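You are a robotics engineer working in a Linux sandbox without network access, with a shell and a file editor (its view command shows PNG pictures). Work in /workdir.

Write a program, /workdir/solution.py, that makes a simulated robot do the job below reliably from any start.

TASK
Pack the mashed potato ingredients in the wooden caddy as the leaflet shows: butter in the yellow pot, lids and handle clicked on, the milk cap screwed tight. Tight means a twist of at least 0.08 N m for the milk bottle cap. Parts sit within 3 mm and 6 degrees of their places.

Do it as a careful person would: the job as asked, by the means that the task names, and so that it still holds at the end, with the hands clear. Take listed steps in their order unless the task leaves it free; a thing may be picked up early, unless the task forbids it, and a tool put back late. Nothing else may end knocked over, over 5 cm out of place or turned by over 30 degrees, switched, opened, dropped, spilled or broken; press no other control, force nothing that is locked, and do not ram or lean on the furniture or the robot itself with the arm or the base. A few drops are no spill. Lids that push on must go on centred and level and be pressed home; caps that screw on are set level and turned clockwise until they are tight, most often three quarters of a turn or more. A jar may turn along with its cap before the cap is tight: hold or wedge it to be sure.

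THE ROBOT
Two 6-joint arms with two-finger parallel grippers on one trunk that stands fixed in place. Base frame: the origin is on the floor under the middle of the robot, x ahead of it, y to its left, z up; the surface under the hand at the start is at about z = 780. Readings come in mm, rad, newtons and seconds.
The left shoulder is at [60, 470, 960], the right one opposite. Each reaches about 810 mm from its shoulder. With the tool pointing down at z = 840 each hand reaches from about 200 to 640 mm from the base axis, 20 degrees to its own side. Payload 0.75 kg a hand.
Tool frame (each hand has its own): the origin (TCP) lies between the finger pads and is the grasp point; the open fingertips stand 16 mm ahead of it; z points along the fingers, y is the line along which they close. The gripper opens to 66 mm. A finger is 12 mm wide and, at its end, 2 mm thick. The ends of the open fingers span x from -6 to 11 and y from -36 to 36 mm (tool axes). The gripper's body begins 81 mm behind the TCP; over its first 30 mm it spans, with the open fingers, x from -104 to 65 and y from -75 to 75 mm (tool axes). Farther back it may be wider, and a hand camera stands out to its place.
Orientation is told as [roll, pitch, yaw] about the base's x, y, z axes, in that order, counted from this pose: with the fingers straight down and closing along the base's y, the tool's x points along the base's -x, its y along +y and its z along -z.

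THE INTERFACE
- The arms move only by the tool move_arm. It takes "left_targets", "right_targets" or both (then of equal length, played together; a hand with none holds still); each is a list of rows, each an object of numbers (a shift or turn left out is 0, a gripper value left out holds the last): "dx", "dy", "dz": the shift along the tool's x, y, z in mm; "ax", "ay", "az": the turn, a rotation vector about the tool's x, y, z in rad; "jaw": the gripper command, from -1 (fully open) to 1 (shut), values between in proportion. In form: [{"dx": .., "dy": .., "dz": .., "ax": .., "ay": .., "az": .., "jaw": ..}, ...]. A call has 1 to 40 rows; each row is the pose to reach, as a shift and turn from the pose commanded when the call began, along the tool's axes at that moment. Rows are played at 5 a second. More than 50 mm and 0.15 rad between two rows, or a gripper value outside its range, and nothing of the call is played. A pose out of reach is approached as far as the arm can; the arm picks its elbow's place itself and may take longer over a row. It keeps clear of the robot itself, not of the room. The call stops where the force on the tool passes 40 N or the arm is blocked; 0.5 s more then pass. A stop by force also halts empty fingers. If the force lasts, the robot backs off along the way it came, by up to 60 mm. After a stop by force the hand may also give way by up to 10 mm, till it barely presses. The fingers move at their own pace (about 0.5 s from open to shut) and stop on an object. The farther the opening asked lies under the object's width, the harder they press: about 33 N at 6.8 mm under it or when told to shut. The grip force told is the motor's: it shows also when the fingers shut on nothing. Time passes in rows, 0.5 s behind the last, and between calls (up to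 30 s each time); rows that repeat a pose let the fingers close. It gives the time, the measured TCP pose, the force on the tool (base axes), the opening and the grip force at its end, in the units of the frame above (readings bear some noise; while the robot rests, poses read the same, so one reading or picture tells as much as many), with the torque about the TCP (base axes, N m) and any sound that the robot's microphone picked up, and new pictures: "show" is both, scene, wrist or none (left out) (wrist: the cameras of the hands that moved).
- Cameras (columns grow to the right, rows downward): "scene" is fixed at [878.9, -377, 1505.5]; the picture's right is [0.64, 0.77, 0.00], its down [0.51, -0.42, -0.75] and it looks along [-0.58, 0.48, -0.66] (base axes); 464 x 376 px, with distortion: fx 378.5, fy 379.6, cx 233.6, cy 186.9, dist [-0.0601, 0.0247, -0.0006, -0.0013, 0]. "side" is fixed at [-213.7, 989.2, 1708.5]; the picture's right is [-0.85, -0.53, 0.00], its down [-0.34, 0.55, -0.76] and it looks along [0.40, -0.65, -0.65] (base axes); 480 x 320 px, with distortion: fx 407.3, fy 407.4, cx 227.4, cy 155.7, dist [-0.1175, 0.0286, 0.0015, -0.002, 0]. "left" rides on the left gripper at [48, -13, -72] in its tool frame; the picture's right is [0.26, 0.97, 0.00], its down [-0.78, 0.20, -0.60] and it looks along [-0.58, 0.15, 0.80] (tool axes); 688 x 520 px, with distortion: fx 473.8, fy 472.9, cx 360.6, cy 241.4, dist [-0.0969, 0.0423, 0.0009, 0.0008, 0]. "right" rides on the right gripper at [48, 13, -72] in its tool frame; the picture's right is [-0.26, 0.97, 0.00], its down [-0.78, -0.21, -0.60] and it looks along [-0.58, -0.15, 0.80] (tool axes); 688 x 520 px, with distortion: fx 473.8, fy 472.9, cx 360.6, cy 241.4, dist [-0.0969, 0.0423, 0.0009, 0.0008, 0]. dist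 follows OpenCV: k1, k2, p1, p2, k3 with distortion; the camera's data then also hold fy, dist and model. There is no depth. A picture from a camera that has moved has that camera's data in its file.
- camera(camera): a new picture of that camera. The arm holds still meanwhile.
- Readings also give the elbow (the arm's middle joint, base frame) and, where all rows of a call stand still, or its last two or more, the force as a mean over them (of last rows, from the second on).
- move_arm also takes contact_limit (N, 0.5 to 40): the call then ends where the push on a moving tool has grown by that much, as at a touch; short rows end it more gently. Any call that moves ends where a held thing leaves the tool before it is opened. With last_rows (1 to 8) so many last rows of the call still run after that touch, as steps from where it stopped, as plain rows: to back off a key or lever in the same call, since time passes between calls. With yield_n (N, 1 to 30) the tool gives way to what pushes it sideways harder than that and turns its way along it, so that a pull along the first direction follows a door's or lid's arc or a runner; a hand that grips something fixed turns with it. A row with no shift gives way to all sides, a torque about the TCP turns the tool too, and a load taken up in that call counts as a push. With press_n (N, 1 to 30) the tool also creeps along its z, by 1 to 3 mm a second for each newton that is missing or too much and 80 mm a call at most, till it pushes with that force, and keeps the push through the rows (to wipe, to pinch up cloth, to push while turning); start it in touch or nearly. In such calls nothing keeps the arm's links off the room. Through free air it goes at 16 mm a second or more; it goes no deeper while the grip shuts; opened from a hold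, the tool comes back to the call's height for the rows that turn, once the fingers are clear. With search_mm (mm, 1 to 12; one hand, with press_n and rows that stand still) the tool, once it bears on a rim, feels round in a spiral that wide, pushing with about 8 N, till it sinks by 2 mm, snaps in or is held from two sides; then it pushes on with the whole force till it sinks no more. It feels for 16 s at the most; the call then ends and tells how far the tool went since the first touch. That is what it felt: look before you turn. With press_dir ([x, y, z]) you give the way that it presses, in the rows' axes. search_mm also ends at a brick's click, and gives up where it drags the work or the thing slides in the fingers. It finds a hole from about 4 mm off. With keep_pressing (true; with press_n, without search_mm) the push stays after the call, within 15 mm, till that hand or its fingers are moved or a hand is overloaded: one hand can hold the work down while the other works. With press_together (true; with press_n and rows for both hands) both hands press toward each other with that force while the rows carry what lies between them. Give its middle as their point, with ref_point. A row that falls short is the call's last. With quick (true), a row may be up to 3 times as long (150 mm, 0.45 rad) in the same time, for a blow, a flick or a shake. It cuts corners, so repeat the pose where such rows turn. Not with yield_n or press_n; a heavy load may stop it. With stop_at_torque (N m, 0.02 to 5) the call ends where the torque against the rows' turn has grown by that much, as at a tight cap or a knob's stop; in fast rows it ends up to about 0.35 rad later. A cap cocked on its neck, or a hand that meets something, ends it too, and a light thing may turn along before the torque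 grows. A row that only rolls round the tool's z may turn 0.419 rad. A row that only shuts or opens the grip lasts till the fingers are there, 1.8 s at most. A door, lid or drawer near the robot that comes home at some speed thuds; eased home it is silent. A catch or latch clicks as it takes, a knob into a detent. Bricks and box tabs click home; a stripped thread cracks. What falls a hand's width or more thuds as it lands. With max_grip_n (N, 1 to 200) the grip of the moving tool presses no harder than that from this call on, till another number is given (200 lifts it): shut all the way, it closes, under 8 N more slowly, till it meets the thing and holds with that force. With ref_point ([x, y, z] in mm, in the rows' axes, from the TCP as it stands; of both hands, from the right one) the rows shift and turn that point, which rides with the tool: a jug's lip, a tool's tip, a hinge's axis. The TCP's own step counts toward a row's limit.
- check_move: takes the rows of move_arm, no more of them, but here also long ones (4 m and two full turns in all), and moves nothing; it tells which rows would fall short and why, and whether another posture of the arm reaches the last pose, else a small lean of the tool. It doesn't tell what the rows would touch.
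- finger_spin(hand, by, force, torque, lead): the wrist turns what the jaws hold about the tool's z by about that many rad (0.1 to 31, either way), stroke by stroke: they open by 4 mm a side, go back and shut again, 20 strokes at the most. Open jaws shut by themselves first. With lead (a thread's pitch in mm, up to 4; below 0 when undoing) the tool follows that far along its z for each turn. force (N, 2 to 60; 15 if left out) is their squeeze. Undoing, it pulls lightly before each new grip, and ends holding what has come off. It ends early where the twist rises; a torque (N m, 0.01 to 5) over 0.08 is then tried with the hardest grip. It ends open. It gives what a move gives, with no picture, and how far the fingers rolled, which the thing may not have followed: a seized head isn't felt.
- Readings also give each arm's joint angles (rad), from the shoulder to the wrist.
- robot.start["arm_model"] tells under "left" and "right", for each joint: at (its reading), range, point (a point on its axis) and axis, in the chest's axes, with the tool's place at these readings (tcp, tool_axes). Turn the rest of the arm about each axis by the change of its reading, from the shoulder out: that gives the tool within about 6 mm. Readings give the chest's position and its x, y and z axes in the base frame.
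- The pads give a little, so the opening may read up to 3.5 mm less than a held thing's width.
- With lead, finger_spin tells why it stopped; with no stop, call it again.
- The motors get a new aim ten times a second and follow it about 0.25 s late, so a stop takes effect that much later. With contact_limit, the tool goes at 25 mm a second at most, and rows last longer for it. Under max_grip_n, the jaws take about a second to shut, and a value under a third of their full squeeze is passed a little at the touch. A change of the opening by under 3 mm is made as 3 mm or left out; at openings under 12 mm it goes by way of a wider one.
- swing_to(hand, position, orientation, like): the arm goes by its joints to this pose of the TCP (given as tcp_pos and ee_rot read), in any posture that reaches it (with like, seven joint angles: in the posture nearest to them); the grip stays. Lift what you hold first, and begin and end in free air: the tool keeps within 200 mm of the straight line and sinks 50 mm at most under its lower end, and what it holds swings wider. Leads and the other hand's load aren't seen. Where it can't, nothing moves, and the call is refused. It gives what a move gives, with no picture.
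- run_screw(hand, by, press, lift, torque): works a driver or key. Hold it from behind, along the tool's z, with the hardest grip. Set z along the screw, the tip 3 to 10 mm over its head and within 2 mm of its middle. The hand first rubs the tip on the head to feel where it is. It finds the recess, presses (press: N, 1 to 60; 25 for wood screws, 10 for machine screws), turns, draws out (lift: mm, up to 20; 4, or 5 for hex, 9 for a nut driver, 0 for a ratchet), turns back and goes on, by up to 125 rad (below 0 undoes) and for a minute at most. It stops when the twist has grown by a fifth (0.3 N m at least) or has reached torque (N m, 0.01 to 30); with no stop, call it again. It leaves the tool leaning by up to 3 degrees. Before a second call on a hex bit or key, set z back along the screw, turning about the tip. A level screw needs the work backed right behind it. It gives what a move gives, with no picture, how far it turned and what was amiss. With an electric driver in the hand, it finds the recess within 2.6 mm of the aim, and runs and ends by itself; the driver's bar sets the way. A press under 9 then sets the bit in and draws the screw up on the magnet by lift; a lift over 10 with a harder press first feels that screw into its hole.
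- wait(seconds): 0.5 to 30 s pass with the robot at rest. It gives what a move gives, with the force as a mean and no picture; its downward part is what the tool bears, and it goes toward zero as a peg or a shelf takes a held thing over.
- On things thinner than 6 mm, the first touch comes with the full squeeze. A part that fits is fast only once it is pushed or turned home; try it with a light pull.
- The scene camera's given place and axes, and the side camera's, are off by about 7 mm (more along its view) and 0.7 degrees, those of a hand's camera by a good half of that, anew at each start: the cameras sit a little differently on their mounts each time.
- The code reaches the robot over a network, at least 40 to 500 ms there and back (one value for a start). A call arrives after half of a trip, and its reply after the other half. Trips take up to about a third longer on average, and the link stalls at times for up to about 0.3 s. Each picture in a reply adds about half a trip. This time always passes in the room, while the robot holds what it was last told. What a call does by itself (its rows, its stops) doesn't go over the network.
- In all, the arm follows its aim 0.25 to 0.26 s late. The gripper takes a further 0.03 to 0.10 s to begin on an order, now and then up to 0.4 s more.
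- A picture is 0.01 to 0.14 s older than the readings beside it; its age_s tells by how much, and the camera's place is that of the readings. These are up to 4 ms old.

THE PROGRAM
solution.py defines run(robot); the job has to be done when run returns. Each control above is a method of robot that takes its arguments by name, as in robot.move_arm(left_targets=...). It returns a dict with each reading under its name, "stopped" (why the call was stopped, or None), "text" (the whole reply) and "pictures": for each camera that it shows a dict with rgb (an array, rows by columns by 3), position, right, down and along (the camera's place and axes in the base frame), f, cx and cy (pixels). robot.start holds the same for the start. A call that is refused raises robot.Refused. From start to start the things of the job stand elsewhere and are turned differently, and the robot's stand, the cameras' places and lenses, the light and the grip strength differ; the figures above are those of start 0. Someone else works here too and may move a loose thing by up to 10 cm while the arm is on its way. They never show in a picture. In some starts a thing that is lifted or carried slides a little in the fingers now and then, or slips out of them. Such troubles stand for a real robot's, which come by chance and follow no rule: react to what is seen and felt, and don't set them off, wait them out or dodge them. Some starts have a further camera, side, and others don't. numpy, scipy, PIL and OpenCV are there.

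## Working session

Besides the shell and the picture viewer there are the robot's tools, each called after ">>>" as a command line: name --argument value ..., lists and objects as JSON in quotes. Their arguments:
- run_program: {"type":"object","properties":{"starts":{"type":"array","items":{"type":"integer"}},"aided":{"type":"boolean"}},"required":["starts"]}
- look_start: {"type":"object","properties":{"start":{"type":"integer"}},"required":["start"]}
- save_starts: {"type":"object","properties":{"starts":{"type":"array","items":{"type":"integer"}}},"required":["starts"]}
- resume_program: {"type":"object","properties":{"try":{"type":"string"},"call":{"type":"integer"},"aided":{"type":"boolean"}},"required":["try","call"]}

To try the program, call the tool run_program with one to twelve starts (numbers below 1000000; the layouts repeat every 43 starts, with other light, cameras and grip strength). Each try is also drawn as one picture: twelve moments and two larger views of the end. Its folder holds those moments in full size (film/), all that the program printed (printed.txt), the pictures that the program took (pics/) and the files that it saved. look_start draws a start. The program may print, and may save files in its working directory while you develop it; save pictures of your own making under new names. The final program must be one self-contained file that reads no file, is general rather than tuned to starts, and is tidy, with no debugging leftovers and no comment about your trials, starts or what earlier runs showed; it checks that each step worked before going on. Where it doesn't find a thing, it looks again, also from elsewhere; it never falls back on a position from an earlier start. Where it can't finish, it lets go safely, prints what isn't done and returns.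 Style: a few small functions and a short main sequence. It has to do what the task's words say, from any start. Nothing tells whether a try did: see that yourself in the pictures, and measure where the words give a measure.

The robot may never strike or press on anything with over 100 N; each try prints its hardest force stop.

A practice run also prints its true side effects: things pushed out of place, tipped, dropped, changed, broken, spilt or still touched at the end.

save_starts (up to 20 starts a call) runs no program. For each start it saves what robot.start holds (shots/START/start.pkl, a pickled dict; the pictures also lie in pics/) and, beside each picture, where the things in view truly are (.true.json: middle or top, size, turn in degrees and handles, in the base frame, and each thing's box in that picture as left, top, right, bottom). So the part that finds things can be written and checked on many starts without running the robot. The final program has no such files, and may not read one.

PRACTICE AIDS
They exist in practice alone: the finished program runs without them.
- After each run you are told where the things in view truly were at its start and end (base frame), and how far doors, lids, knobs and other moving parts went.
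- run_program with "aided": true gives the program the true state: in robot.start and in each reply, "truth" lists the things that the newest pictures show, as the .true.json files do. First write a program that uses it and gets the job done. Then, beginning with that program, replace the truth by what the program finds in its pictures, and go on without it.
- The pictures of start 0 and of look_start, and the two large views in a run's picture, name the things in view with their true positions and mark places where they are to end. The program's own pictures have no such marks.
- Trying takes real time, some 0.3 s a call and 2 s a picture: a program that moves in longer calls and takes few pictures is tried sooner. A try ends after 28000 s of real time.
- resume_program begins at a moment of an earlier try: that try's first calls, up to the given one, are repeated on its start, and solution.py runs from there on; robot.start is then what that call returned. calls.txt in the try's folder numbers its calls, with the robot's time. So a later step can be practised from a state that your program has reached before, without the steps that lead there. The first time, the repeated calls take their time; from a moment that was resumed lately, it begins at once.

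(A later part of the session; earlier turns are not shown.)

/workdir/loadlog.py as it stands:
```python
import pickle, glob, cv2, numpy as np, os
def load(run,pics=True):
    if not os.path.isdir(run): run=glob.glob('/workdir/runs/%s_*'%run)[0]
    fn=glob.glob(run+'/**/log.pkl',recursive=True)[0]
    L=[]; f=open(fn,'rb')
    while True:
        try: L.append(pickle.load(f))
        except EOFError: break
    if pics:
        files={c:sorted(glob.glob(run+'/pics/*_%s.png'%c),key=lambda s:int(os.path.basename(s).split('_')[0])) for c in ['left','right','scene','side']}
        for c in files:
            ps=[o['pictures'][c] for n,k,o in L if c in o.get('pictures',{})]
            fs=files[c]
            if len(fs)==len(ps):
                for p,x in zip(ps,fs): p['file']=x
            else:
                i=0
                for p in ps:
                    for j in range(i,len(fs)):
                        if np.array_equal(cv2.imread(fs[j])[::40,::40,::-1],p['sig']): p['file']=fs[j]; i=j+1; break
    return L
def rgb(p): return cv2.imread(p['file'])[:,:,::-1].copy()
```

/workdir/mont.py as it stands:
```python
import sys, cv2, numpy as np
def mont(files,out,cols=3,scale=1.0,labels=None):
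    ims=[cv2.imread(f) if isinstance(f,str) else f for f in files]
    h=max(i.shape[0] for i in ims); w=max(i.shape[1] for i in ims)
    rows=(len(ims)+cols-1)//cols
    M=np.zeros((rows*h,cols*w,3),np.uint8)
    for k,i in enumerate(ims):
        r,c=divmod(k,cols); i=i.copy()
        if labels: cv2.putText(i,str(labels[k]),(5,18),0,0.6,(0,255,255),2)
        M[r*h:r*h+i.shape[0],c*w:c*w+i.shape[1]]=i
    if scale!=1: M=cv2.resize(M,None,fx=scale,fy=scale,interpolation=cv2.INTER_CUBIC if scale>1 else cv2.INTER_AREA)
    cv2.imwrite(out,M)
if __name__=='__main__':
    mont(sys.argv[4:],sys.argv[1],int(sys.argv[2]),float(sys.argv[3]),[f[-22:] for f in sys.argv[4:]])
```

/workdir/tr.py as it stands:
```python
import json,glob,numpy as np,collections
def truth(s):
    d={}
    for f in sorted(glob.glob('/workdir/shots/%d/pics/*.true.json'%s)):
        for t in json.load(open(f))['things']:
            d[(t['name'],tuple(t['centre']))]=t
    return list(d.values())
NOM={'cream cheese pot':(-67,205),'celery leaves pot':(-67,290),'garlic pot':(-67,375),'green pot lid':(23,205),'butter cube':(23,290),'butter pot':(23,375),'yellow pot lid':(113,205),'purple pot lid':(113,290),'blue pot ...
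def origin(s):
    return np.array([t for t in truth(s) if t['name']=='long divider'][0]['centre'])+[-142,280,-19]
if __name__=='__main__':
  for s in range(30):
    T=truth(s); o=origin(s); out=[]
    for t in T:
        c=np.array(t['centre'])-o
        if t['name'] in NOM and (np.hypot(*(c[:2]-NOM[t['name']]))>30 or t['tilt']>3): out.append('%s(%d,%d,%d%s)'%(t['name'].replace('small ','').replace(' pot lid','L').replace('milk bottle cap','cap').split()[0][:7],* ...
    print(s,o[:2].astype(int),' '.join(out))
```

```bash
cd /workdir; cat src/e_find.py src/f_move.py src/g_survey.py
```

```text
# ---------------------------------------------------------------- finding the caddy

def climb(scores, start, doubt, rounds=7, tries=150, seed=0):
    """The pose near start that scores best, by sampling ever more narrowly from a Gaussian."""
    random, root = np.random.default_rng(seed), np.linalg.cholesky(doubt)
    middle, width = np.zeros(6), np.full(6, 1.3)
    for _ in range(rounds):
        draws = middle + width * random.normal(size=(tries, 6))
        costs = 0.002 * (draws ** 2).sum(1) - scores(start @ np.array([from_twist(root @ z) for z in draws]))
        elite = draws[np.argsort(costs)[:tries // 8]]
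        middle, width = elite.mean(0), 0.7 * elite.std(0) + 0.3 * width
    return start @ from_twist(root @ middle)


def caddy_scores(view, poses):
    """How well each pose of the caddy puts red-brown inside its outline and pale wood around it."""
    clear = view.clear()
    red = (np.clip(view.tints[..., 0], 0.2, 0.6) - 0.4) * 5 * clear
    pale = np.clip(-6 * view.tints[..., 1], 0, 1) * np.maximum(-red, 0) - np.maximum(red, 0)
    inner = np.vstack(frame((-76, 76), (-113, 113), WALL_TOP, 10) + frame((-45, 45), (-80, 80), WALL_TOP, 16))[:, :3]
    outer = np.vstack(frame((-86, 86), (-123, 123), 0, 10) + frame((-84, 84), (-121, 121), WALL_TOP, 10))[:, :3]
    body, scores = block((-81, 81), (-118, 118), (-1, WALL_TOP + 1)), []
    for T in inverse(view.pose) @ poses:
        around = outer[~body.hides(inverse(T)[:3, 3], outer)]
        scores.append(view.sample(red, apply(T, inner)).mean() + view.sample(pale, apply(T, around)).mean())
    return np.array(scores) / 2


def fit_mount(arm, views):
    """Finds how the camera sits on the hand from the fingers in its pictures."""
    for view in views:
        view.pose = arm.mount
    shape, doubt = finger_shape(views[0].gap), in_outer_frame(arm.mount, spread(2.5, 2.5, 5, 0.008, 0.008, 0.008))
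    starts = [pose(arm.mount[:3, :3] @ c) for c in corners((-3, 0, 3), (-3, 0, 3), (0,))]
    fits = [Fit(shape, T, doubt, views, widths=(14, 8, 4, 2, 1, 1), hidden=False) for T in starts]
    best = max(fits, key=lambda fit: fit.quality)
    arm.mount = inverse(best.pose) @ arm.mount
    for view in views:
        view.mount, view.pose = arm.mount, arm.tool @ arm.mount
    arm.mq = best.quality
    return best.quality > 0.4


def locate(arm, view, bodies, tries=1):
    """Corrects the view's pose by the edges of the caddy and board, and lets the arm learn from it."""
    doubt = arm.camera_doubt()
    fits = [Fit(SCENE, np.eye(4), doubt, [view], bodies, (3, 2, 1))]
    if np.trace(in_outer_frame(inverse(pose(view.pose[:3, 3] + 300 * view.pose[:3, 2])), doubt)[:3, :3]) > 12:
        for seed in range(tries):
            start = climb(partial(caddy_scores, view), np.eye(4), doubt, seed=seed)
            fits.append(Fit(SCENE, np.eye(4), doubt, [view], bodies, (10, 8, 6, 4, 3, 2, 1, 1), start))
    fit = max(fits, key=lambda fit: fit.quality)
    view.quality = fit.quality, fit.count, [round(f.quality, 2) for f in fits]
    if fit.quality < 0.56 or fit.count < 40:
        return False
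    view.pose = inverse(fit.pose) @ view.pose
    arm.learn(view.pose, fit.knowledge)
    return True


def search_caddy(view):
    """The caddy's rough pose in the frame of the view's pose."""
    poses = np.array([pose([x, y, 0], turn(yaw * Z))
                      for x, y, yaw in product(range(-208, 209, 16), range(-256, 257, 16), (-0.2, 0, 0.2))])
    best = poses[caddy_scores(view, poses).argmax()]
    return climb(partial(caddy_scores, view), best, spread(8, 8, 3, 1e-4, 1e-4, 0.1), 4, 80)


def camera_pose(arm, target, distance, heading, dip):
    """The tool's pose at which the camera looks at target from that far, along a heading and so far below level."""
    along = turn(heading * Z) @ turn(dip * Y) @ X
    right = turn(heading * Z) @ Y
    camera = pose(target - distance * along, np.array([right, np.cross(along, right), along]).T)
    return camera @ pose(axes=turn(-0.13 * X)) @ inverse(arm.mount)


# ---------------------------------------------------------------- finding the parts

def marks(part):
    """Samples of a round part that faces the camera with its x: rows of point, normal and tangent, by colour."""
    found = {"edge": []}
    for r0, z0, r1, z1, colour in part.paint:
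        angles = np.arange(0, 6, np.pi / 3) if z0 == z1 else np.linspace(-0.9, 0.9, 4)
        for (r, z), angle in product(((r0, z0), (r1, z1)), angles):
            out = turn(angle * Z) @ X
            found.setdefault(colour, []).append([r * out + z * Z, unit((z1 - z0) * out + (r0 - r1) * Z), 0 * Z])
    for (r, z), angle in product(part.rims, np.arange(0, 6, np.pi / 6)):
        out, end = turn(angle * Z) @ X, float(z > part.height - 1) - float(z < 3)
        found["edge"].append([r * out + z * Z, out + end * Z, np.cross(Z, out)])
    radius, top = part.profile[1]
    for z, side in product(np.arange(6, top, 10), (1, -1)):
        found["edge"].append([[0, side * radius, z], X, Z])
    return {colour: np.array(rows, float) for colour, rows in found.items()}


def part_scores(part, views, poses):
    """How well the colours and edges in the views bear out each pose of a round part, from 0 to 1."""
    samples = marks(part)
    sums = {colour: np.zeros((2, len(poses))) for colour in samples}
    for view in views:
        own = (inverse(view.pose) @ poses).astype(np.float32)
        chosen = view.frames(own[:, :3, 3] + own[:, :3, 2] * part.height / 2)
        feet, axes = own[chosen, :3, 3], own[chosen, :3, 2]
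        across = unit(np.cross(feet, axes))
        R = np.stack([np.cross(across, axes), across, axes], axis=1)
        for colour, rows in samples.items():
            points, normals, tangents = (rows[:, k].astype(np.float32) @ R for k in range(3))
            points += feet[:, None]
            facing = (unit(points) * normals).sum(-1) < (0.25 * (colour == "edge") - 0.1)
            values, seen = view.evidence(colour, points, tangents)
            sums[colour][:, chosen] += (values * seen * facing).sum(1), (seen * facing).sum(1)
    means = [total / (count + 0.3 * len(samples[colour])) for colour, (total, count) in sums.items()]
    return np.sqrt(means[0] * np.prod(means[1:], axis=0) ** (1 / len(means[1:])))


def ground(points):
    """The height of what lies under the points."""
    x, y = points[..., 0], points[..., 1]
    on_board = (x > BOARD_X[0]) & (x < BOARD_X[1]) & (np.abs(y) < BOARD_Y[1])
    return np.where((np.abs(x) < 72) & (np.abs(y) < 109), FLOOR, np.where(on_board, 0, TABLE))


def rests(part, ys, lying):
    """Poses in which a round part can rest between two values of y: upright or astride the board's edge, or lying."""
    radius, found = part.profile[0][0], []

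    def add(axes, feet):
        poses = np.tile(pose(axes=axes), (len(feet), 1, 1))
        poses[:, :3, 3] = feet
        found.append(poses[(feet[:, 1] > min(ys)) & (feet[:, 1] < max(ys))])

    step = 7 if lying else 4
    spots = np.dstack(np.meshgrid(np.arange(-170, 200, step), np.arange(min(ys), max(ys), step), 0)).reshape(-1, 3)
    spots = spots + np.outer(ground(spots), Z)
    if lying:
        for heading in np.arange(0, 6.2, np.pi / 9):
            axes = turn(heading * Z) @ turn(np.pi / 2 * Y)
            add(axes, spots + radius * Z - axes[:, 2] * part.height / 2)
        return np.vstack(found)
    add(np.eye(3), spots)
    for edge, over in product(frame(BOARD_X, BOARD_Y, 0, 4), np.arange(-0.1 * radius, radius, 3)):
        along = edge[0, 3:]
        axes = turn(np.arcsin(min(-TABLE / (radius + over), 0.7)) * along)
        add(axes, edge[:, :3] + over * axes @ np.cross(along, Z))
    return np.vstack(found)


def rest_doubt(T, sideways):
    """How far a resting part's pose may lie from a guess."""
    if T[2, 2] > 0.995:
        return spread(sideways, sideways, 0.6, 0.006, 0.006, 0.3)
    return spread(sideways, sideways, sideways, 0.1, 0.1, 0.01)


def refit(part, guess, views, bodies, sideways):
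    """The best fit of a part's edges near a guess."""
    widths = (6, 4, 2, 1) if sideways > 2 else (3, 2, 1)
    spins = np.arange(0, 1.5, 0.26) if isinstance(part, Cube) else [0]
    fits = [Fit(part.shape, guess @ pose(axes=turn(spin * Z)), rest_doubt(guess, sideways), views, bodies, widths)
            for spin in spins]
    return max(fits, key=lambda fit: fit.quality)


def best_rest(part, views, bodies, ys, lying):
    """The score and pose of the best place for a part in the views."""
    poses = rests(part, ys, lying)
    scores = np.concatenate([part_scores(part, views, poses[k:k + 8000]) for k in range(0, len(poses), 8000)])
    middles, found = poses[:, :3, 3] + poses[:, :3, 2] * part.height / 2, []
    for _ in range(20):
        k = scores.argmax()
        if clearance(apply(poses[k], part.dots), bodies) > -4:
            T = climb(partial(part_scores, part, views), poses[k], rest_doubt(poses[k], 2), 3, 64)
            fit = refit(part, T, views, bodies, 2)
            found.append((np.sqrt(part_scores(part, views, fit.pose[None])[0] * fit.quality), fit.pose))
        scores[(np.linalg.norm(middles - middles[k], axis=1) < 15) & (poses[:, :3, 2] @ poses[k, :3, 2] > 0.97)] = 0
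        if len(found) == 4:
            break
    return max(found, key=first, default=(0, None))


# ---------------------------------------------------------------- moving about

class Trouble(Exception):
    """A step did not work out."""


class Bench:
    """The two arms and the parts, as far as they are known."""

    def __init__(self, robot):
        self.robot, (self.caddy, *self.parts) = robot, kit()
        self.arms = [Arm(robot, "left"), Arm(robot, "right")]
        self.arms[0].other, self.arms[1].other = self.arms[::-1]

    def things(self, *ignored):
        """The parts that lie about, as (shape, pose) pairs."""
        held = [arm.held for arm in self.arms]
        return [part.body for part in [self.caddy, *self.parts] if part.pose is not None and part not in (*ignored, *held)]

    def obstacles(self, *ignored):
        return [(BOARD, np.eye(4)), (ROOM, np.eye(4))] + self.things(*ignored)


def cheapest(options, surcharge):
    """Of sorted (cost, option) pairs, the one that costs least with its surcharge."""
    best = np.inf, None
    for cost, option in options:
        if cost >= best[0]:
            break
        best = min(best, (cost + surcharge(option), option), key=first)
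    return best


def raised(arm, q, height):
    """A posture above q with the tool at that height, drawn in towards the shoulder as far as reach demands."""
    T = arm.true(q)
    inward = unit((arm.base[:3, 3] - T[:3, 3]) * [1, 1, 0])
    for pull in (0, 15, 35, 60, 100, 150):
        above = arm.angles(shifted(T, max(height - T[2, 3], 0) * Z + pull * inward))
        if arm.room(above) >= min(arm.room(q) - 0.01, 0.05):
            return above
    return q


def upright(arm, q):
    """The posture near q, with the wrist where it is, in which the held part stands upright."""
    T, wrist = arm.true(q) @ arm.grasp, arm.forearm(q)[:3, 3]
    return arm.angles(pose(wrist, levelled(T, 0)[:3, :3] @ T[:3, :3].T) @ pose(-wrist) @ arm.true(q))


def route(bench, arm, goal):
    """Postures that lead up, across and down to the goal at the least height that keeps well clear, or None."""
    bodies = bench.obstacles() + arm.other.bodies
    least = min(clearance(arm.dots(q), bodies) for q in (arm.joints, goal)) - 1.5
    level = arm.held and min((arm.true(q) @ arm.grasp)[2, 2] for q in (arm.joints, goal)) > 0.98

    def leg(a, b, margin):
        way = [upright(arm, q) if level else q for q in arm.arc(a, b)] if np.abs(a - b).max() > 1e-3 else []
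        order = way[len(way) // 2:] + way[:len(way) // 2]
        return way if all(clearance(arm.dots(q), bodies, 25) > margin for q in order) else None

    for margin, detour, height in product((20, 10, least), (False, True), (-100, 80, 105, 130, 160, 200, 260, 330)):
        stops = [raised(arm, arm.joints, height), *[arm.home] * detour, raised(arm, goal, height)]
        legs = [(a, b, margin) for a, b in zip(stops, stops[1:])] + [(arm.joints, stops[0], least), (stops[-1], goal, least)]
        ways = list(takewhile(lambda way: way is not None, (leg(*ends) for ends in legs)))
        if len(ways) == len(legs):
            return (ways[-2] + sum(ways[:-2], []) + ways[-1])[:-1] + [goal]
    return None


def travel(bench, arm, goal):
    way = route(bench, arm, goal)
    if way is None:
        raise Trouble(f"the {arm.hand} hand finds no free way")
    if not arm.follow(way):
        raise Trouble(f"the {arm.hand} hand was stopped: {arm.reply['stopped']}")


def park(bench, arm):
    if np.abs(arm.home - arm.joints).max() > 0.1:
        travel(bench, arm, arm.home)


def aim(bench, arm, target, distance, heading, dip=1.1, sights=np.zeros((0, 3)), covers=()):
    """Brings the camera near a wanted view of the target, where it sees the sights; headings count to the other side."""
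    bodies, view = bench.obstacles() + arm.other.bodies, copy(arm.view)

    def surcharge(q):
        if arm.room(q) < 0.02 or clearance(arm.dots(q), bodies) < 15:
            return np.inf
        view.pose = arm.true(q) @ arm.mount
        return 5 * (~view.sees(sights, [*covers, *arm.other.bodies])).sum() / max(len(sights), 1)

    changes = product(np.arange(-1.6, 1.7, 0.2), np.arange(-0.5, 0.31, 0.1), (0.9, 1, 1.15, 1.3, 1.5))
    options = [(abs(swing) + 1.5 * abs(nod) + 3 * abs(scale - 1),
                arm.angles(camera_pose(arm, np.array(target), distance * scale, swing - arm.side * heading, dip + nod)))
               for swing, nod, scale in changes]
    q = cheapest(sorted(options, key=first), surcharge)[1]
    if q is None:
        raise Trouble(f"the {arm.hand} hand cannot look at {np.round(target)}")
    travel(bench, arm, q)


def track(bench, view, starts=((0, 0, 0),)):
    """Follows the caddy, which slides when it is touched, and with it all that is packed."""
    packed = [bench.caddy] + [part for part in bench.parts if part.packed]
    back = inverse(bench.caddy.pose)
    shape = sum((part.shape.moved(back @ part.pose) for part in packed), Shape())
    fits = [Search(shape, shifted(levelled(bench.caddy.pose, 0), start), spread(3, 3, 1.5, 0.005, 0.005, 0.02), view,
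                   bench.things(*packed)) for start in starts]
    fit = max(fits, key=lambda fit: fit.quality)
    note(view, 'track', bench.caddy, fit)
    if fit.quality < 0.52 or fit.count < 40:
        return len(starts) == 1 and track(bench, view, corners((-10, 0, 10), (-10, 0, 10), [0]))
    for part in packed:
        part.pose = fit.pose @ back @ part.pose
    return True


def look(arm):
    """A new picture, with what the hands hide in it."""
    view = arm.snap()
    view.covers = arm.other.bodies
    return view


def find_caddy(bench, arm):
    """Finds the camera's mount and the caddy, from one view after another until one fits."""
    views = [arm.view]
    for distance, heading in ((470, 0.9), (400, 0.6), (430, 1.1), (380, 0.2), (450, 0.7), (350, 0.9)):
        aim(bench, arm, (0, 0, 0), distance, heading)
        views.append(arm.snap())
        arm.base = inverse(search_caddy(views[-1])) @ arm.base
        if len(views) > 2 and fit_mount(arm, views) and locate(arm, views[-1], [], 3):
            return
    raise Trouble(f"the {arm.hand} camera does not find the caddy")


# ---------------------------------------------------------------- surveying the table

SURVEY = [((0, 0), 340, 0.0), ((0, 20), 330, 1.5), ((0, 190), 370, 0.7), ((10, 320), 390, 1.5), ((-10, 440), 370, 1.3),
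          ((-40, 420), 380, 0.0), ((-30, 230), 380, 0.0), ((60, 380), 370, 0.6)]
EASIEST_FIRST = ["lid", "pot", "cube", "bottle", "cap", "shaker", "top"]


def survey(bench, arm):
    """Pictures of the caddy and of the arm's own side of the table."""
    park(bench, arm.other)
    views = []
    for (x, y), distance, heading in SURVEY:
        aim(bench, arm, (x, arm.side * y, 0), distance, heading, 1.15)
        views.append(look(arm))
        if not any(part.packed for part in bench.parts):
            locate(arm, views[-1], bench.things(bench.caddy))
        views[-1].balance([bench.caddy.body])
    return views


def seek(bench, part, views, ys):
    """The score and pose of the likeliest place for a part between two values of y."""
    for view in views:
        view.mask = view.clear(bench.things(part, bench.caddy))
    bodies = bench.things(part) + [(BOARD, np.eye(4))]
    best = best_rest(part, views, bodies, ys, False)
    if best[0] < 0.6 and part.height > 40:
        best = max(best, best_rest(part, views, bodies, ys, True), key=first)
    return best


def find_parts(bench, arm):
    """Surveys one side of the table for the parts whose places aren't known."""
    views = survey(bench, arm)
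    lost = [part for part in bench.parts if part.pose is None and part.side == arm.side]
    for part in sorted(lost, key=lambda part: (EASIEST_FIRST.index(part.kind), part.name)):
        score, T = seek(bench, part, views, (-20 * arm.side, 540 * arm.side))
        part.score = score
        if score > 0.4:
            part.pose = T
```

```bash
cd /workdir; cat src/h_grip.py src/i_carry.py; for f in t_a.py t_b.py t_h.py t_c.py devlog.py; do echo "#### $f"; cat $f; done
```

```text
# ---------------------------------------------------------------- choosing a grip

def reaches(arm, twins, grip, rise):
    """Pairs of a cost and one of a part's twin poses at which the arm can hold it by this grip, cheapest first."""
    found = []
    for twin in twins:
        tool = twin @ grip
        q = arm.angles(tool)
        room = arm.room(q) > 0 and min(arm.room(q), arm.room(arm.angles(shifted(tool, rise * Z))))
        if room > 0:
            found.append((2 * (1 + tool[2, 2]) + 0.1 * q[3] ** 2 + 0.04 * q[5] ** 2 + 10 * max(0.35 - room, 0) ** 2, twin))
    return sorted(found, key=first)


def crowding(arm, part, T, grip, gap, bodies):
    """A cost for how near the hand comes to other things when it takes or leaves the part at T."""
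    tool, fingers = T @ grip, finger_dots(round(min(gap, OPEN)))
    tools = [tool, tool @ pose(-20 * Z), tool @ pose(-45 * Z), shifted(tool, 20 * Z)]
    blades = np.vstack([apply(T, fingers) for T in tools])
    hand = np.vstack([apply(T, PALM_DOTS) for T in tools] + [apply(arm.forearm(arm.angles(tool)), FOREARM_DOTS)])
    if (blades[:, 2] - ground(blades)).min() < -0.5:
        return np.inf
    free = min(clearance(blades[blades[:, 2] > ground(blades) + 7], bodies, 7),
               clearance(hand, bodies + [(part.shape, T)], 20) / 2 - 2)
    return 1.5 / free - 1.5 / 7 if free > 0.5 else np.inf


def stance(bench, arm, part, start, goal):
    """The cost of the best way for an arm to carry a part, and that way: grip, twin of start and twin of goal."""
    bodies, options, best = bench.obstacles(part, part.seat if isinstance(part, Cube) else None), [], (np.inf, None)
    for cost, grip in part.grips():
        picks = reaches(arm, spins(start, part.spin_steps[0]), grip, 20)
        drops = picks and reaches(arm, spins(goal, part.spin_steps[1]), grip, part.depth + 8)
        if drops:
            options.append((cost + picks[0][0] + drops[0][0], cost, grip, picks, drops))
    for bound, cost, grip, picks, drops in sorted(options, key=first):
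        if bound >= best[0]:
            break
        pick = cheapest(picks, lambda T: crowding(arm, part, T, grip, part.width + 14, bodies))
        if cost + pick[0] + drops[0][0] < best[0]:
            drop = cheapest(drops, lambda T: crowding(arm, part, T, grip, part.width + part.opening, bodies))
            best = min(best, (cost + pick[0] + drop[0], (grip, pick[1], drop[1])), key=first)
    return best


# ---------------------------------------------------------------- taking and leaving parts

def hover(bench, arm, part, grip):
    """Brings the open hand over the part, where its camera sees it well."""
    bodies, lead = bench.obstacles(), part.height - part.hold + 28
    for back, aside in product((lead, lead + 20, lead - 12), (15, 0, 30, -15)):
        q = arm.angles(part.pose @ grip @ pose([aside, 0, -back]))
        if arm.room(q) > 0 and clearance(arm.dots(q), bodies) > 4:
            return travel(bench, arm, q)
    raise Trouble(f"the {arm.hand} hand cannot get over the {part.name}")


def spot(bench, part, view):
    """Measures the pose of a resting part in a view; tells whether it is there."""
    doubt = rest_doubt(part.pose, 3) if isinstance(part, Round) else spread(2, 1, 1, .005, .005, .005)
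    fit = Search(part.shape, part.pose, doubt + spread(0, 0, 1.5, 0, 0, 0), view, bench.obstacles(part))
    note(view, 'spot', part, fit)
    if fit.found:
        part.pose = fit.pose
    return fit.found


def pick(bench, arm, part, grip):
    arm.set_jaws(OPEN, max_grip_n=part.squeeze)
    hover(bench, arm, part, grip)
    if not spot(bench, part, look(arm)):
        raise Trouble(f"the {part.name} is not where it was")
    tool = part.pose @ grip
    before = tool @ pose(-(part.height - part.hold + 12) * Z)
    arm.reach(before, gap=part.width + 14)
    arm.trim(before, 1.5)
    arm.reach(tool, 4)
    arm.trim(tool, 1.2)
    arm.set_jaws(0)
    tell('grip', to_twist(inverse(tool) @ arm.tool), arm)
    if abs(arm.gap + 1.5 - part.width) > 3.5:
        raise Trouble(f"the fingers missed the {part.name}")
    grasp = inverse(arm.tool) @ part.pose
    centre = apply(grasp, apply(grip, PAD))
    level = np.cross(grasp[:3, :3] @ grip[:3, 1], Y) * ([1, 0, 1] if isinstance(part, (Divider, Cube)) else 0)
    arm.held, arm.grasp = part, pose(centre * [1, 0, 1], turn(level * np.ones(3))) @ pose(-centre) @ grasp
    arm.reach(shifted(arm.tool, 20 * Z if isinstance(part, Round) else 30 * Z), 4)


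def release(bench, arm):
    part = arm.held
    arm.set_jaws(part.width + part.opening)
    part.pose, arm.held = arm.tool @ arm.grasp, None
    arm.reach(arm.tool @ pose(-(part.height - part.hold + 20) * Z), 4)


def watch(bench, arm, eye):
    """Lets a hand's camera measure how the part sits in this hand, and where its seat is."""
    part, view = arm.held, look(eye)
    doubt = in_outer_frame(inverse(arm.grasp) @ pose(PAD), spread(1.5, 1 if eye is arm.other else 0.5, 2, 0.015, 0.04, 0.012))
    fit = Search(part.shape, arm.tool @ arm.grasp, doubt, view, bench.things())
    note(view, 'held', part, fit, arm.tool @ arm.grasp)
    if fit.found:
        arm.grasp = inverse(arm.tool) @ fit.pose
    view.covers.append((part.shape, arm.tool @ arm.grasp))
    track(bench, view)
    if part.seat is not bench.caddy:
        spot(bench, part.seat, view)


def askew(part, along, near_across, near_height, far_across, far_height):
    """A long part's pose in its goal's frame, from a shift along it and the places of its two ends."""
    yaw, pitch = np.array([near_across - far_across, near_height - far_height]) / (2 * part.half)
    return pose([along, (near_across + far_across) / 2, (near_height + far_height) / 2], turn([0, -pitch, yaw]))


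def rub(arm, place, start, end, sway):
    """Lowers the held part slowly while it sways, so that it drops into the opening it meets."""
    tool = lambda numbers: place(*numbers) @ inverse(arm.grasp)
    arm.reach(tool(start), 3)
    arm.trim(tool(start), 1.5, 60, 2)
    shares = np.linspace(0, 1, 36)[1:, None]
    rows = start + shares * np.subtract(end, start) + np.sin(7 * np.pi * shares) * sway
    arm.play([arm.angles(tool(numbers)) for numbers in rows])


def slot_in(bench, arm, part):
    """Works a divider into its grooves: over the crossing, then one end after the other, then down."""
    for attempt in range(12):
        watch(bench, arm, arm.other)
        goal = min(spins(part.goal, np.pi), key=lambda T: T[:3, 0] @ (T - arm.base)[:3, 3])
        now = inverse(goal) @ arm.tool @ arm.grasp
        flip = pose(axes=turn(np.pi * (now[0, 0] < 0) * Z))
        ends = apply(now @ flip, np.outer([part.half, 0, -part.half], X))
        near, middle, far = ends[:, 2]
        print('   ends', np.round(ends[0] - [part.half, 0, 0], 1), np.round(ends[2] - [-part.half, 0, 0], 1))
        if max(near, far) < 3:
            return True
        if not part.slots[0] and middle > 35:
            moves = (0, 0, 41, 0, 41), (0, 0, 30, 0, 30), (1.2, 2.5, 0, 2.5, 0)
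        elif near > 22:
            moves = (-1, 0, 27, 0, 33), (-1, 0, 17, 0, 29), (0, 4.5, 0, -1.5, 0)
        elif far > 22:
            moves = (1.5, 0, 19, 0, 29), (1.5, 0, 18, 0, 17), (0, 0, 0, 4.5, 0)
        else:
            moves = (0, 0, middle, 0, middle), (0, 0, -5, 0, -5), (0, 1.5, 0, 1.5, 0)
        rub(arm, lambda *numbers: goal @ askew(part, *numbers) @ flip, *moves)
    return False
#### t_a.py


def run(robot):
    robot = dev_start(robot); bench = Bench(robot)
    try:
        for arm in bench.arms: arm.follow(arm.arc(arm.joints, arm.solve(pose([200, 0, 150], DOWN))))
        for arm in bench.arms:
            robot.tag = 'first'; find_caddy(bench, arm); robot.tag = 'survey'
            find_parts(bench, arm); park(bench, arm)
        print([round(float(getattr(p, 'score', 0)), 2) for p in bench.parts])
        save(robot, bench, 'surveyed'); robot.tag = 'work'
        part = bench.parts[0]; arm = bench.arms[1]
        grip, part.pose, goal = stance(bench, arm, part, part.pose, part.goal)[1]
        pick(bench, arm, part, grip)
        above = shifted(goal, (part.depth + 8) * Z)
        travel(bench, arm, arm.angles(above @ inverse(arm.grasp)))
        in_hand(bench, arm)
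        save(robot, bench, 'above')
    finally:
        dev_end(robot, bench)
#### t_b.py


def run(robot):
    robot = dev_start(robot); bench = restore(robot, '013', 67)
    try:
        arm = bench.arms[1]; eye = bench.arms[0]
        for part in bench.parts[:3]:
            park(bench, eye)
            grip, part.pose, goal = stance(bench, arm, part, part.pose, part.goal)[1]
            pick(bench, arm, part, grip)
            travel(bench, arm, arm.angles(shifted(goal, (part.depth + 8) * Z) @ inverse(arm.grasp)))
            sights = apply(shifted(goal, 25 * Z), corners(np.linspace(-part.half, part.half, 7), [0], [0, 19, 38]))
            aim(bench, eye, goal[:3, 3] + 25 * Z, 270, 0.9 if part.slots[0] else 0.5, 0.85, sights)
            save(robot, bench, 'above ' + part.name)
            if not slot_in(bench, arm, part): break
            goal = min(spins(part.goal, np.pi), key=lambda T: np.abs(T - arm.tool @ arm.grasp).sum())
            release(bench, arm); part.packed = True; part.pose = goal
            print('   TRUE', true_of(arm, part.name.replace('left ', '').replace('right ', ''), [418, -50, 792]))
            save(robot, bench, 'done ' + part.name)
    finally:
        dev_end(robot, bench)
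#### t_h.py


def target(arm, place):
    return pose(place[:3, 3], levelled(arm.tool @ arm.grasp, 0)[:3, :3])


def fetch(bench, part, hand=None):
    arm = bench.arms[part.side < 0 if hand is None else hand]
    park(bench, arm.other)
    cost, (grip, part.pose, goal) = stance(bench, arm, part, part.pose, part.goal)
    print(part.name, 'cost %.2f tilt %.0f' % (cost, np.degrees(np.arccos(-grip[2, 2]))))
    pick(bench, arm, part, grip)
    travel(bench, arm, arm.angles(shifted(goal, (part.depth + 15) * Z) @ inverse(arm.grasp)))
    watch(bench, arm, arm)
    return arm


def check(bench, arm, part):
    arm.set_jaws(OPEN)
    view = look(arm); track(bench, view); spot(bench, part, view)
    part.packed = True
    if part.seat is not bench.caddy: spot(bench, part.seat, view); truth(arm, part.seat)
    print('    off', fmt(to_twist(inverse(part.goal) @ part.pose)[:3])); truth(arm, part)


def go(arm, goal, z, tol=0, step=4, label=None):
    T = shifted(goal, z * Z) @ inverse(arm.grasp)
    arm.reach(T, step)
    if tol: arm.trim(T, tol)
    at(label or 'at %.0f' % z, arm, goal)
#### t_c.py


def run(robot):
    robot = dev_start(robot); bench = restore(robot, '026', 299)
    try:
        for part in bench.parts[8:12]:
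            arm = bench.arms[0] if bench.arms[0].held else fetch(bench, part)
            goal = target(arm, part.goal)
            go(arm, goal, 11, 0.8); go(arm, goal, -1, step=2.5)
            for f in (8, 14, 20, 28):
                c = arm.press(f); at('press %d' % f, arm, goal)
                if c: break
            go(arm, target(arm, part.seat.goal @ part.place), 1.5, 0.8)
            release(bench, arm); part.seat.pose = part.pose @ inverse(part.place); check(bench, arm, part)
        save(robot, bench, 'lids')
        part = bench.parts[12]; arm = fetch(bench, part); goal = target(arm, part.goal)
        go(arm, goal, 46, 2.5); go(arm, goal, 2, 0.8); release(bench, arm); check(bench, arm, part)
        save(robot, bench, 'bottle')
        part = bench.parts[13]; arm = fetch(bench, part)
        save(robot, bench, 'above cap')
    finally:
        dev_end(robot, bench)
#### devlog.py
import pickle, numpy as np
class Logged:
    def __init__(s,robot):
        s._r=robot; s.Refused=robot.Refused; s.start=robot.start; s._f=open('log.pkl','wb'); s._put("start",{},robot.start); s.n=0; s.n0=0; s.start0=robot.start
    def _put(s,name,kw,o):
        d={k:v for k,v in o.items() if k!='pictures'}
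        d['pictures']={c:{**{k:v for k,v in p.items() if k!='rgb'},'sig':p['rgb'][::40,::40].copy()} for c,p in o.get('pictures',{}).items()}
        pickle.dump((name,kw,d),s._f); s._f.flush()
    def note(s,**kw):
        pickle.dump(('note',kw,{}),s._f); s._f.flush()
    def __getattr__(s,name):
        f=getattr(s._r,name)
        def call(**kw):
            o=f(**kw); s.n+=1; s._put(name,kw,o); return o
        return call


def dev_start(robot):
    import time
    np.set_printoptions(suppress=True, precision=2, linewidth=200)
    robot = Logged(robot); snap = Arm.snap; robot.views = []
    def keep(arm):
        v = snap(arm); robot.views.append((v, dict(hand=arm.hand, q=arm.joints, call=robot.n, tag=getattr(robot, 'tag', None) if 'tag' in robot.__dict__ else None, tool=arm.tool, held=arm.held and arm.held.name, grasp=arm.grasp))); return v
    Arm.snap = keep
    return robot


def dev_end(robot, bench):
    out = [dict(d, pose=v.pose, mount=v.mount, gap=v.gap, quality=getattr(v, "quality", None), items=getattr(v, "items", [])) for v, d in robot.views]
    pickle.dump((out, [(a.base, a.errors, a.mount, a.sightings) for a in bench.arms]), open('views.pkl', 'wb'))


def save(robot, bench, label):
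    P = bench.parts
    bench.extra = bench.caddy.pose, [p.packed for p in P], 0
    state = dict(start={k: v for k, v in robot.start0.items()}, parts=[p.pose for p in P], extra=getattr(bench, 'extra', None),
                 arms=[{k: (P.index(v) if k == 'held' and v else v) for k, v in vars(a).items() if k not in ('robot', 'reply', 'other', 'view')} for a in bench.arms])
    pickle.dump(state, open('ck_%s_%d.pkl' % (label.replace(' ', '_'), robot.n + robot.n0), 'wb'))


def restore(robot, run, call):
    import glob
    state = pickle.load(open(glob.glob('/workdir/runs/%s*/ck_*_%d.pkl' % (run, call))[0], 'rb'))
    now, robot.start = robot.start, state['start']
    robot.start0, robot.n0 = state['start'], call
    bench = Bench(robot)
    for p, T in zip(bench.parts, state['parts']): p.pose = T
    for a, d in zip(bench.arms, state['arms']):
        d.pop('play', 0); vars(a).update(d); a.held = None if d['held'] is None else bench.parts[d['held']]
        if a.hand + '_tcp_pos' in now: a.read(now)
    if state['extra']:
        bench.caddy.pose, packed, _ = state['extra']
        for p, k in zip(bench.parts, packed): p.packed = k
    for a in bench.arms: a.view.mount = a.mount
    return bench


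def truth_of(reply, origin):
    return {t['name']: (np.array(t['centre']) - origin, t['tilt'], t['yaw']) for t in reply.get('truth', [])}


def state(arm, goal, label=''):
    r = arm.reply; h = arm.hand
    print('   %-8s' % label, np.round(to_twist(inverse(goal) @ arm.tool @ arm.grasp) * [1, 1, 1, 57, 57, 57], 1), 'F', np.round(r[h + '_force']), 'gap %.1f' % arm.gap, ' '.join(l for l in r['text'].split('\n') if not l.startswith(('left', 'right', 'time', 'chest', 'truth')))[:200])


def log_moves(robot):
    play = Arm.play; robot.moves = []
    def logged(arm, path, *a, **k):
        start, lag = arm.joints, arm.lag
        ok = play(arm, path, *a, **k)
        robot.moves.append((arm.hand, start, lag, np.array(path), arm.joints, k, arm.held and arm.held.name, arm.reply['time']))
        pickle.dump(robot.moves, open('moves.pkl', 'wb'))
        return ok
    Arm.play = logged


def true_of(arm, name, origin):
    return [(np.array(t['centre']) - origin, t['tilt'], t['yaw']) for t in arm.reply.get('truth', []) if t['name'] == name]


DEG = np.array([1, 1, 1, 57.3, 57.3, 57.3])


def fmt(v):
    return '[' + ' '.join('%.1f' % x for x in v) + ']'


def note(view, label, part, fit, guess=None):
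    guess = part.pose if guess is None else guess
    print('    %s %s q%.2f n%d' % (label, part.name, fit.quality, fit.count), fmt(to_twist(inverse(pose(guess[:3, 3])) @ fit.pose @ inverse(pose(axes=guess[:3, :3]))) * DEG))
    view.items = getattr(view, 'items', []) + [(part.name, fit.pose)]


def extra(arm):
    r = arm.reply
    return ' | '.join(l for l in r['text'].split('\n') if not l.startswith(('left_', 'right_', 'left joints', 'right joints', 'time', 'chest', 'truth')))[:250]


def tell(label, twist, arm):
    print('   ', label, fmt(np.array(twist) * DEG), 'F', fmt(arm.reply[arm.hand + '_force']), 'gap %.1f' % arm.gap, extra(arm))


def at(label, arm, goal):
    T = arm.tool @ arm.grasp
    tell(label, to_twist(inverse(pose(goal[:3, 3])) @ T @ inverse(pose(axes=levelled(T, 0)[:3, :3]))), arm)


TRUE_NAMES = {'yellow pot': 'butter pot', 'green pot': 'celery leaves pot', 'blue pot': 'cream cheese pot', 'purple pot': 'garlic pot', 'butter': 'butter cube', 'milk bottle': 'small milk bottle', 'milk cap': 'milk bottle cap', 'salt': 'salt shaker', 'pepper': 'pepper shaker'}


def truth(arm, part):
    T = arm.reply.get('truth', [])
    L = [t for t in T if t['name'] == 'long divider']
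    name = TRUE_NAMES.get(part.name, part.name.replace(' lid', ' pot lid'))
    for t in T:
        if t['name'] == name and L:
            a = np.radians((L[0]['yaw'] + 180) % 180 - 90)
            c = turn(-a * Z) @ (np.array(t['centre']) - L[0]['centre'])
            print('    TRUE', part.name, fmt([c[0], c[1], t['foot_top_z'][0] - 792, t['foot_top_z'][1] - 792]), 'tilt', t['tilt'])
```

```bash
cd /workdir; cat s1.py dv.py
```

```text
from dv import *
import sys
r=sys.argv[1]; V=views(r); K={p.name:p for p in kit()}
idx=[int(a) for a in sys.argv[2:]]
ims=[]; sc=2 if len(idx)==1 else 1
for i in idx:
    v=V[i]; items=[]
    for sh,T in v.info.get('items',[]): items.append((K[sh].shape,T,(255,0,255) if sh!='caddy' else (0,255,0)))
    ims.append(draw(v,items,sc,r=9 if sc==2 else 12)[::-1,::-1].copy())
mont(ims,'v/a.png',min(len(ims),2 if len(ims)<5 else 3),1 if len(ims)<5 else .67,idx)
print(len(V))
import pickle, glob, numpy as np, cv2
from lib import *
import loadlog
from mont import mont
np.set_printoptions(suppress=True,precision=2,linewidth=170)
def rundir(r): return glob.glob('/workdir/runs/%s*'%r)[0]
def draw(v,items,sc=2,im=None,hide=True,bodies=(),r=11):
    if im is None: im=cv2.resize((255*(v.rgb[:,:,::-1]/255.)**0.75).astype(np.uint8),None,fx=sc,fy=sc,interpolation=cv2.INTER_CUBIC)
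    for it in items:
        shape,T=it[:2]; col=it[2] if len(it)>2 else (0,255,0)
        E=shape.edges(apply(inverse(T),v.pose[:3,3])); P=apply(T,E[:,:3])
        P=P[v.sees(P,[(shape,T)]+list(bodies))] if hide else P[v.frames(apply(inverse(v.pose),P))]
        for u in (v.pixels(apply(inverse(v.pose),P))+.5)*sc-.5:
            cv2.circle(im,tuple((u*16).round().astype(int)),r,col,-1,cv2.LINE_AA,4)
    return im
def crop(v,im,p,half,sc=2):
    u=((v.pixels(apply(inverse(v.pose),np.array([p],float)))[0]+.5)*sc).astype(int)
    im=cv2.copyMakeBorder(im,*[half+2000]*4,cv2.BORDER_CONSTANT)
    u=np.clip(u,-1990,3000)+2000
    return im[u[1]:u[1]+2*half,u[0]:u[0]+2*half]
def ray(v,uv):
    K=np.array([[v.focal[0],0,v.centre[0]],[0,v.focal[1],v.centre[1]],[0,0,1]])
    x=cv2.undistortPoints(np.array(uv,float).reshape(1,1,2),K,v.lens)[0,0]
    return v.pose[:3,3],v.pose[:3,:3]@unit(np.array([*x,1]))
def onplane(v,uv,axis,val):
    o,d=ray(v,uv); return o+d*(val-o[axis])/d[axis]
def tri(obs):
    A=0;b=0
    for v,uv in obs:
        o,d=ray(v,uv); M=np.eye(3)-np.outer(d,d); A=A+M; b=b+M@o
    return np.linalg.solve(A,b)
def views(r):
    d=rundir(r); out,_=pickle.load(open(d+'/views.pkl','rb')); L=loadlog.load(d); V=[]
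    for o in out:
        p=L[o['call']][2]['pictures'][o['hand']]; p['rgb']=loadlog.rgb(p); v=View(p,o['mount'],o['gap']); v.pose=o['pose']; v.info=o; v.file=p['file']; V.append(v)
    return V
def ortho(v,T,xr,yr,sc=4,step=10,gam=0.6):
    """rectify the picture on the plane z=0 of frame T, with a labelled grid"""
    xs=np.arange(xr[0],xr[1],1/sc); ys=np.arange(yr[1],yr[0],-1/sc)
    G=np.stack([*np.meshgrid(xs,ys),np.zeros((len(ys),len(xs)))],-1)
    uv=v.pixels(apply(inverse(v.pose)@T,G)).astype(np.float32)
    im=(255*(cv2.remap(v.rgb[:,:,::-1].copy(),uv,None,cv2.INTER_CUBIC)/255.)**gam).astype(np.uint8); o=im.copy()
    for x in range(int(np.ceil(xr[0]/step))*step,xr[1],step):
        u=int((x-xr[0])*sc); cv2.line(o,(u,0),(u,len(ys)),(255,255,0),1)
    for y in range(int(np.ceil(yr[0]/step))*step,yr[1],step):
        u=int((yr[1]-y)*sc); cv2.line(o,(0,u),(len(xs),u),(255,255,0),1)
    im=cv2.addWeighted(im,.75,o,.25,0)
    for x in range(int(np.ceil(xr[0]/step))*step,xr[1],step): cv2.putText(im,str(x),(int((x-xr[0])*sc)-10,len(ys)-4),0,.38,(0,255,255),1)
    for y in range(int(np.ceil(yr[0]/step))*step,yr[1],step): cv2.putText(im,str(y),(1,int((yr[1]-y)*sc)+4),0,.38,(0,255,255),1)
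    return im
def stack(v,p,half,sc):
    """crop around a world point, upright, returns image and mapping"""
    u=v.pixels(apply(inverse(v.pose),np.array([p],float)))[0]
    return u
def zoom(v,p,half,sc,items=(),gam=0.8):
    im=cv2.resize((255*(v.rgb[:,:,::-1]/255.)**gam).astype(np.uint8),None,fx=sc,fy=sc,interpolation=cv2.INTER_CUBIC)
    if items: im=draw(v,items,sc,im,r=14)
    return crop(v,im,p,half,sc)[::-1,::-1].copy()
def pfit(make,p,insts,widths=(4,3,2,1.5,1,1),verbose=True,dof=(0,1)):
    """make(p)->Shape; insts: list of [T,views,bodies]; fits p and the poses' dof"""
    keys=list(p); p=dict(p); p0=dict(p)
    for w in widths:
        n=len(keys); N=n+len(dof)*len(insts); H=np.eye(N)*0.05; g=np.zeros(N); sh=make(p); alt=[make({**p,k:p[k]+.01}) for k in keys]; ms=[]
        for i,(T,vs,bodies) in enumerate(insts):
            for v in vs:
                eye=apply(inverse(T),v.pose[:3,3]); E=sh.edges(eye); seen=v.sees(apply(T,E[:,:3]),[(sh,T)]+bodies)
                if seen.sum()<5: continue
                own=inverse(v.pose)@T; uv,nr=v.outline(own,E[seen]); off,st=v.steps(uv,nr,int(2+1.8*w))
                mer=np.minimum(st/.1,1)**2*np.exp(-.5*(off/w)**2); k=np.arange(len(uv)),mer.argmax(1); r=off[k]; m=mer[k]; ms.append(m)
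                J=np.zeros((len(uv),N))
                for j,s2 in enumerate(alt):
                    E2=s2.edges(eye)
                    if len(E2)==len(E): J[:,j]=((v.pixels(apply(own,E2[seen,:3]))-uv)*nr).sum(1)*100
                for j,d in enumerate(dof):
                    e=1e-2 if d<3 else 1e-4
                    J[:,n+i*len(dof)+j]=((v.pixels(apply(own@from_twist(np.eye(6)[d]*e),E[seen,:3]))-uv)*nr).sum(1)/e
                Wt=J.T*m/(w*w+2*r*r); H+=Wt@J; g+=Wt@r
        x=np.linalg.solve(H+np.eye(N)*.3,g)
        for j,k in enumerate(keys): p[k]+=x[j]
        for i,it in enumerate(insts):
            t=np.zeros(6); t[list(dof)]=x[n+i*len(dof):n+(i+1)*len(dof)]; it[0]=it[0]@from_twist(t)
    sd=np.sqrt(np.diag(np.linalg.inv(H)))
    if verbose: print(' '.join('%s=%.1f(%.1f)'%(k,p[k],sd[j]) for j,k in enumerate(keys)),'q=%.2f'%np.concatenate(ms).mean())
    return p
import tr
NAMES={'butter pot':'yellow pot','celery leaves pot':'green pot','cream cheese pot':'blue pot','garlic pot':'purple pot','butter cube':'butter','yellow pot lid':'yellow lid','green pot lid':'green lid','blue pot lid':'blue lid','purple pot lid':'purple lid','small milk bottle':'milk bottle','milk bottle cap':'milk cap','salt shaker':'salt','pepper shaker':'pepper'}
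def true_parts(s):
    o=tr.origin(s%43); return {NAMES[t['name']]:(np.array(t['centre'])-o,t['tilt'],t['yaw'],t['foot_top_z'][0]-792) for t in tr.truth(s%43) if t['name'] in NAMES}
SETS=[('011_start3',3)]+[('012_start%d'%s,s) for s in(0,4,9,15,16,20,22,27)]+[('009_start6',6),('009_start14',14)]
```

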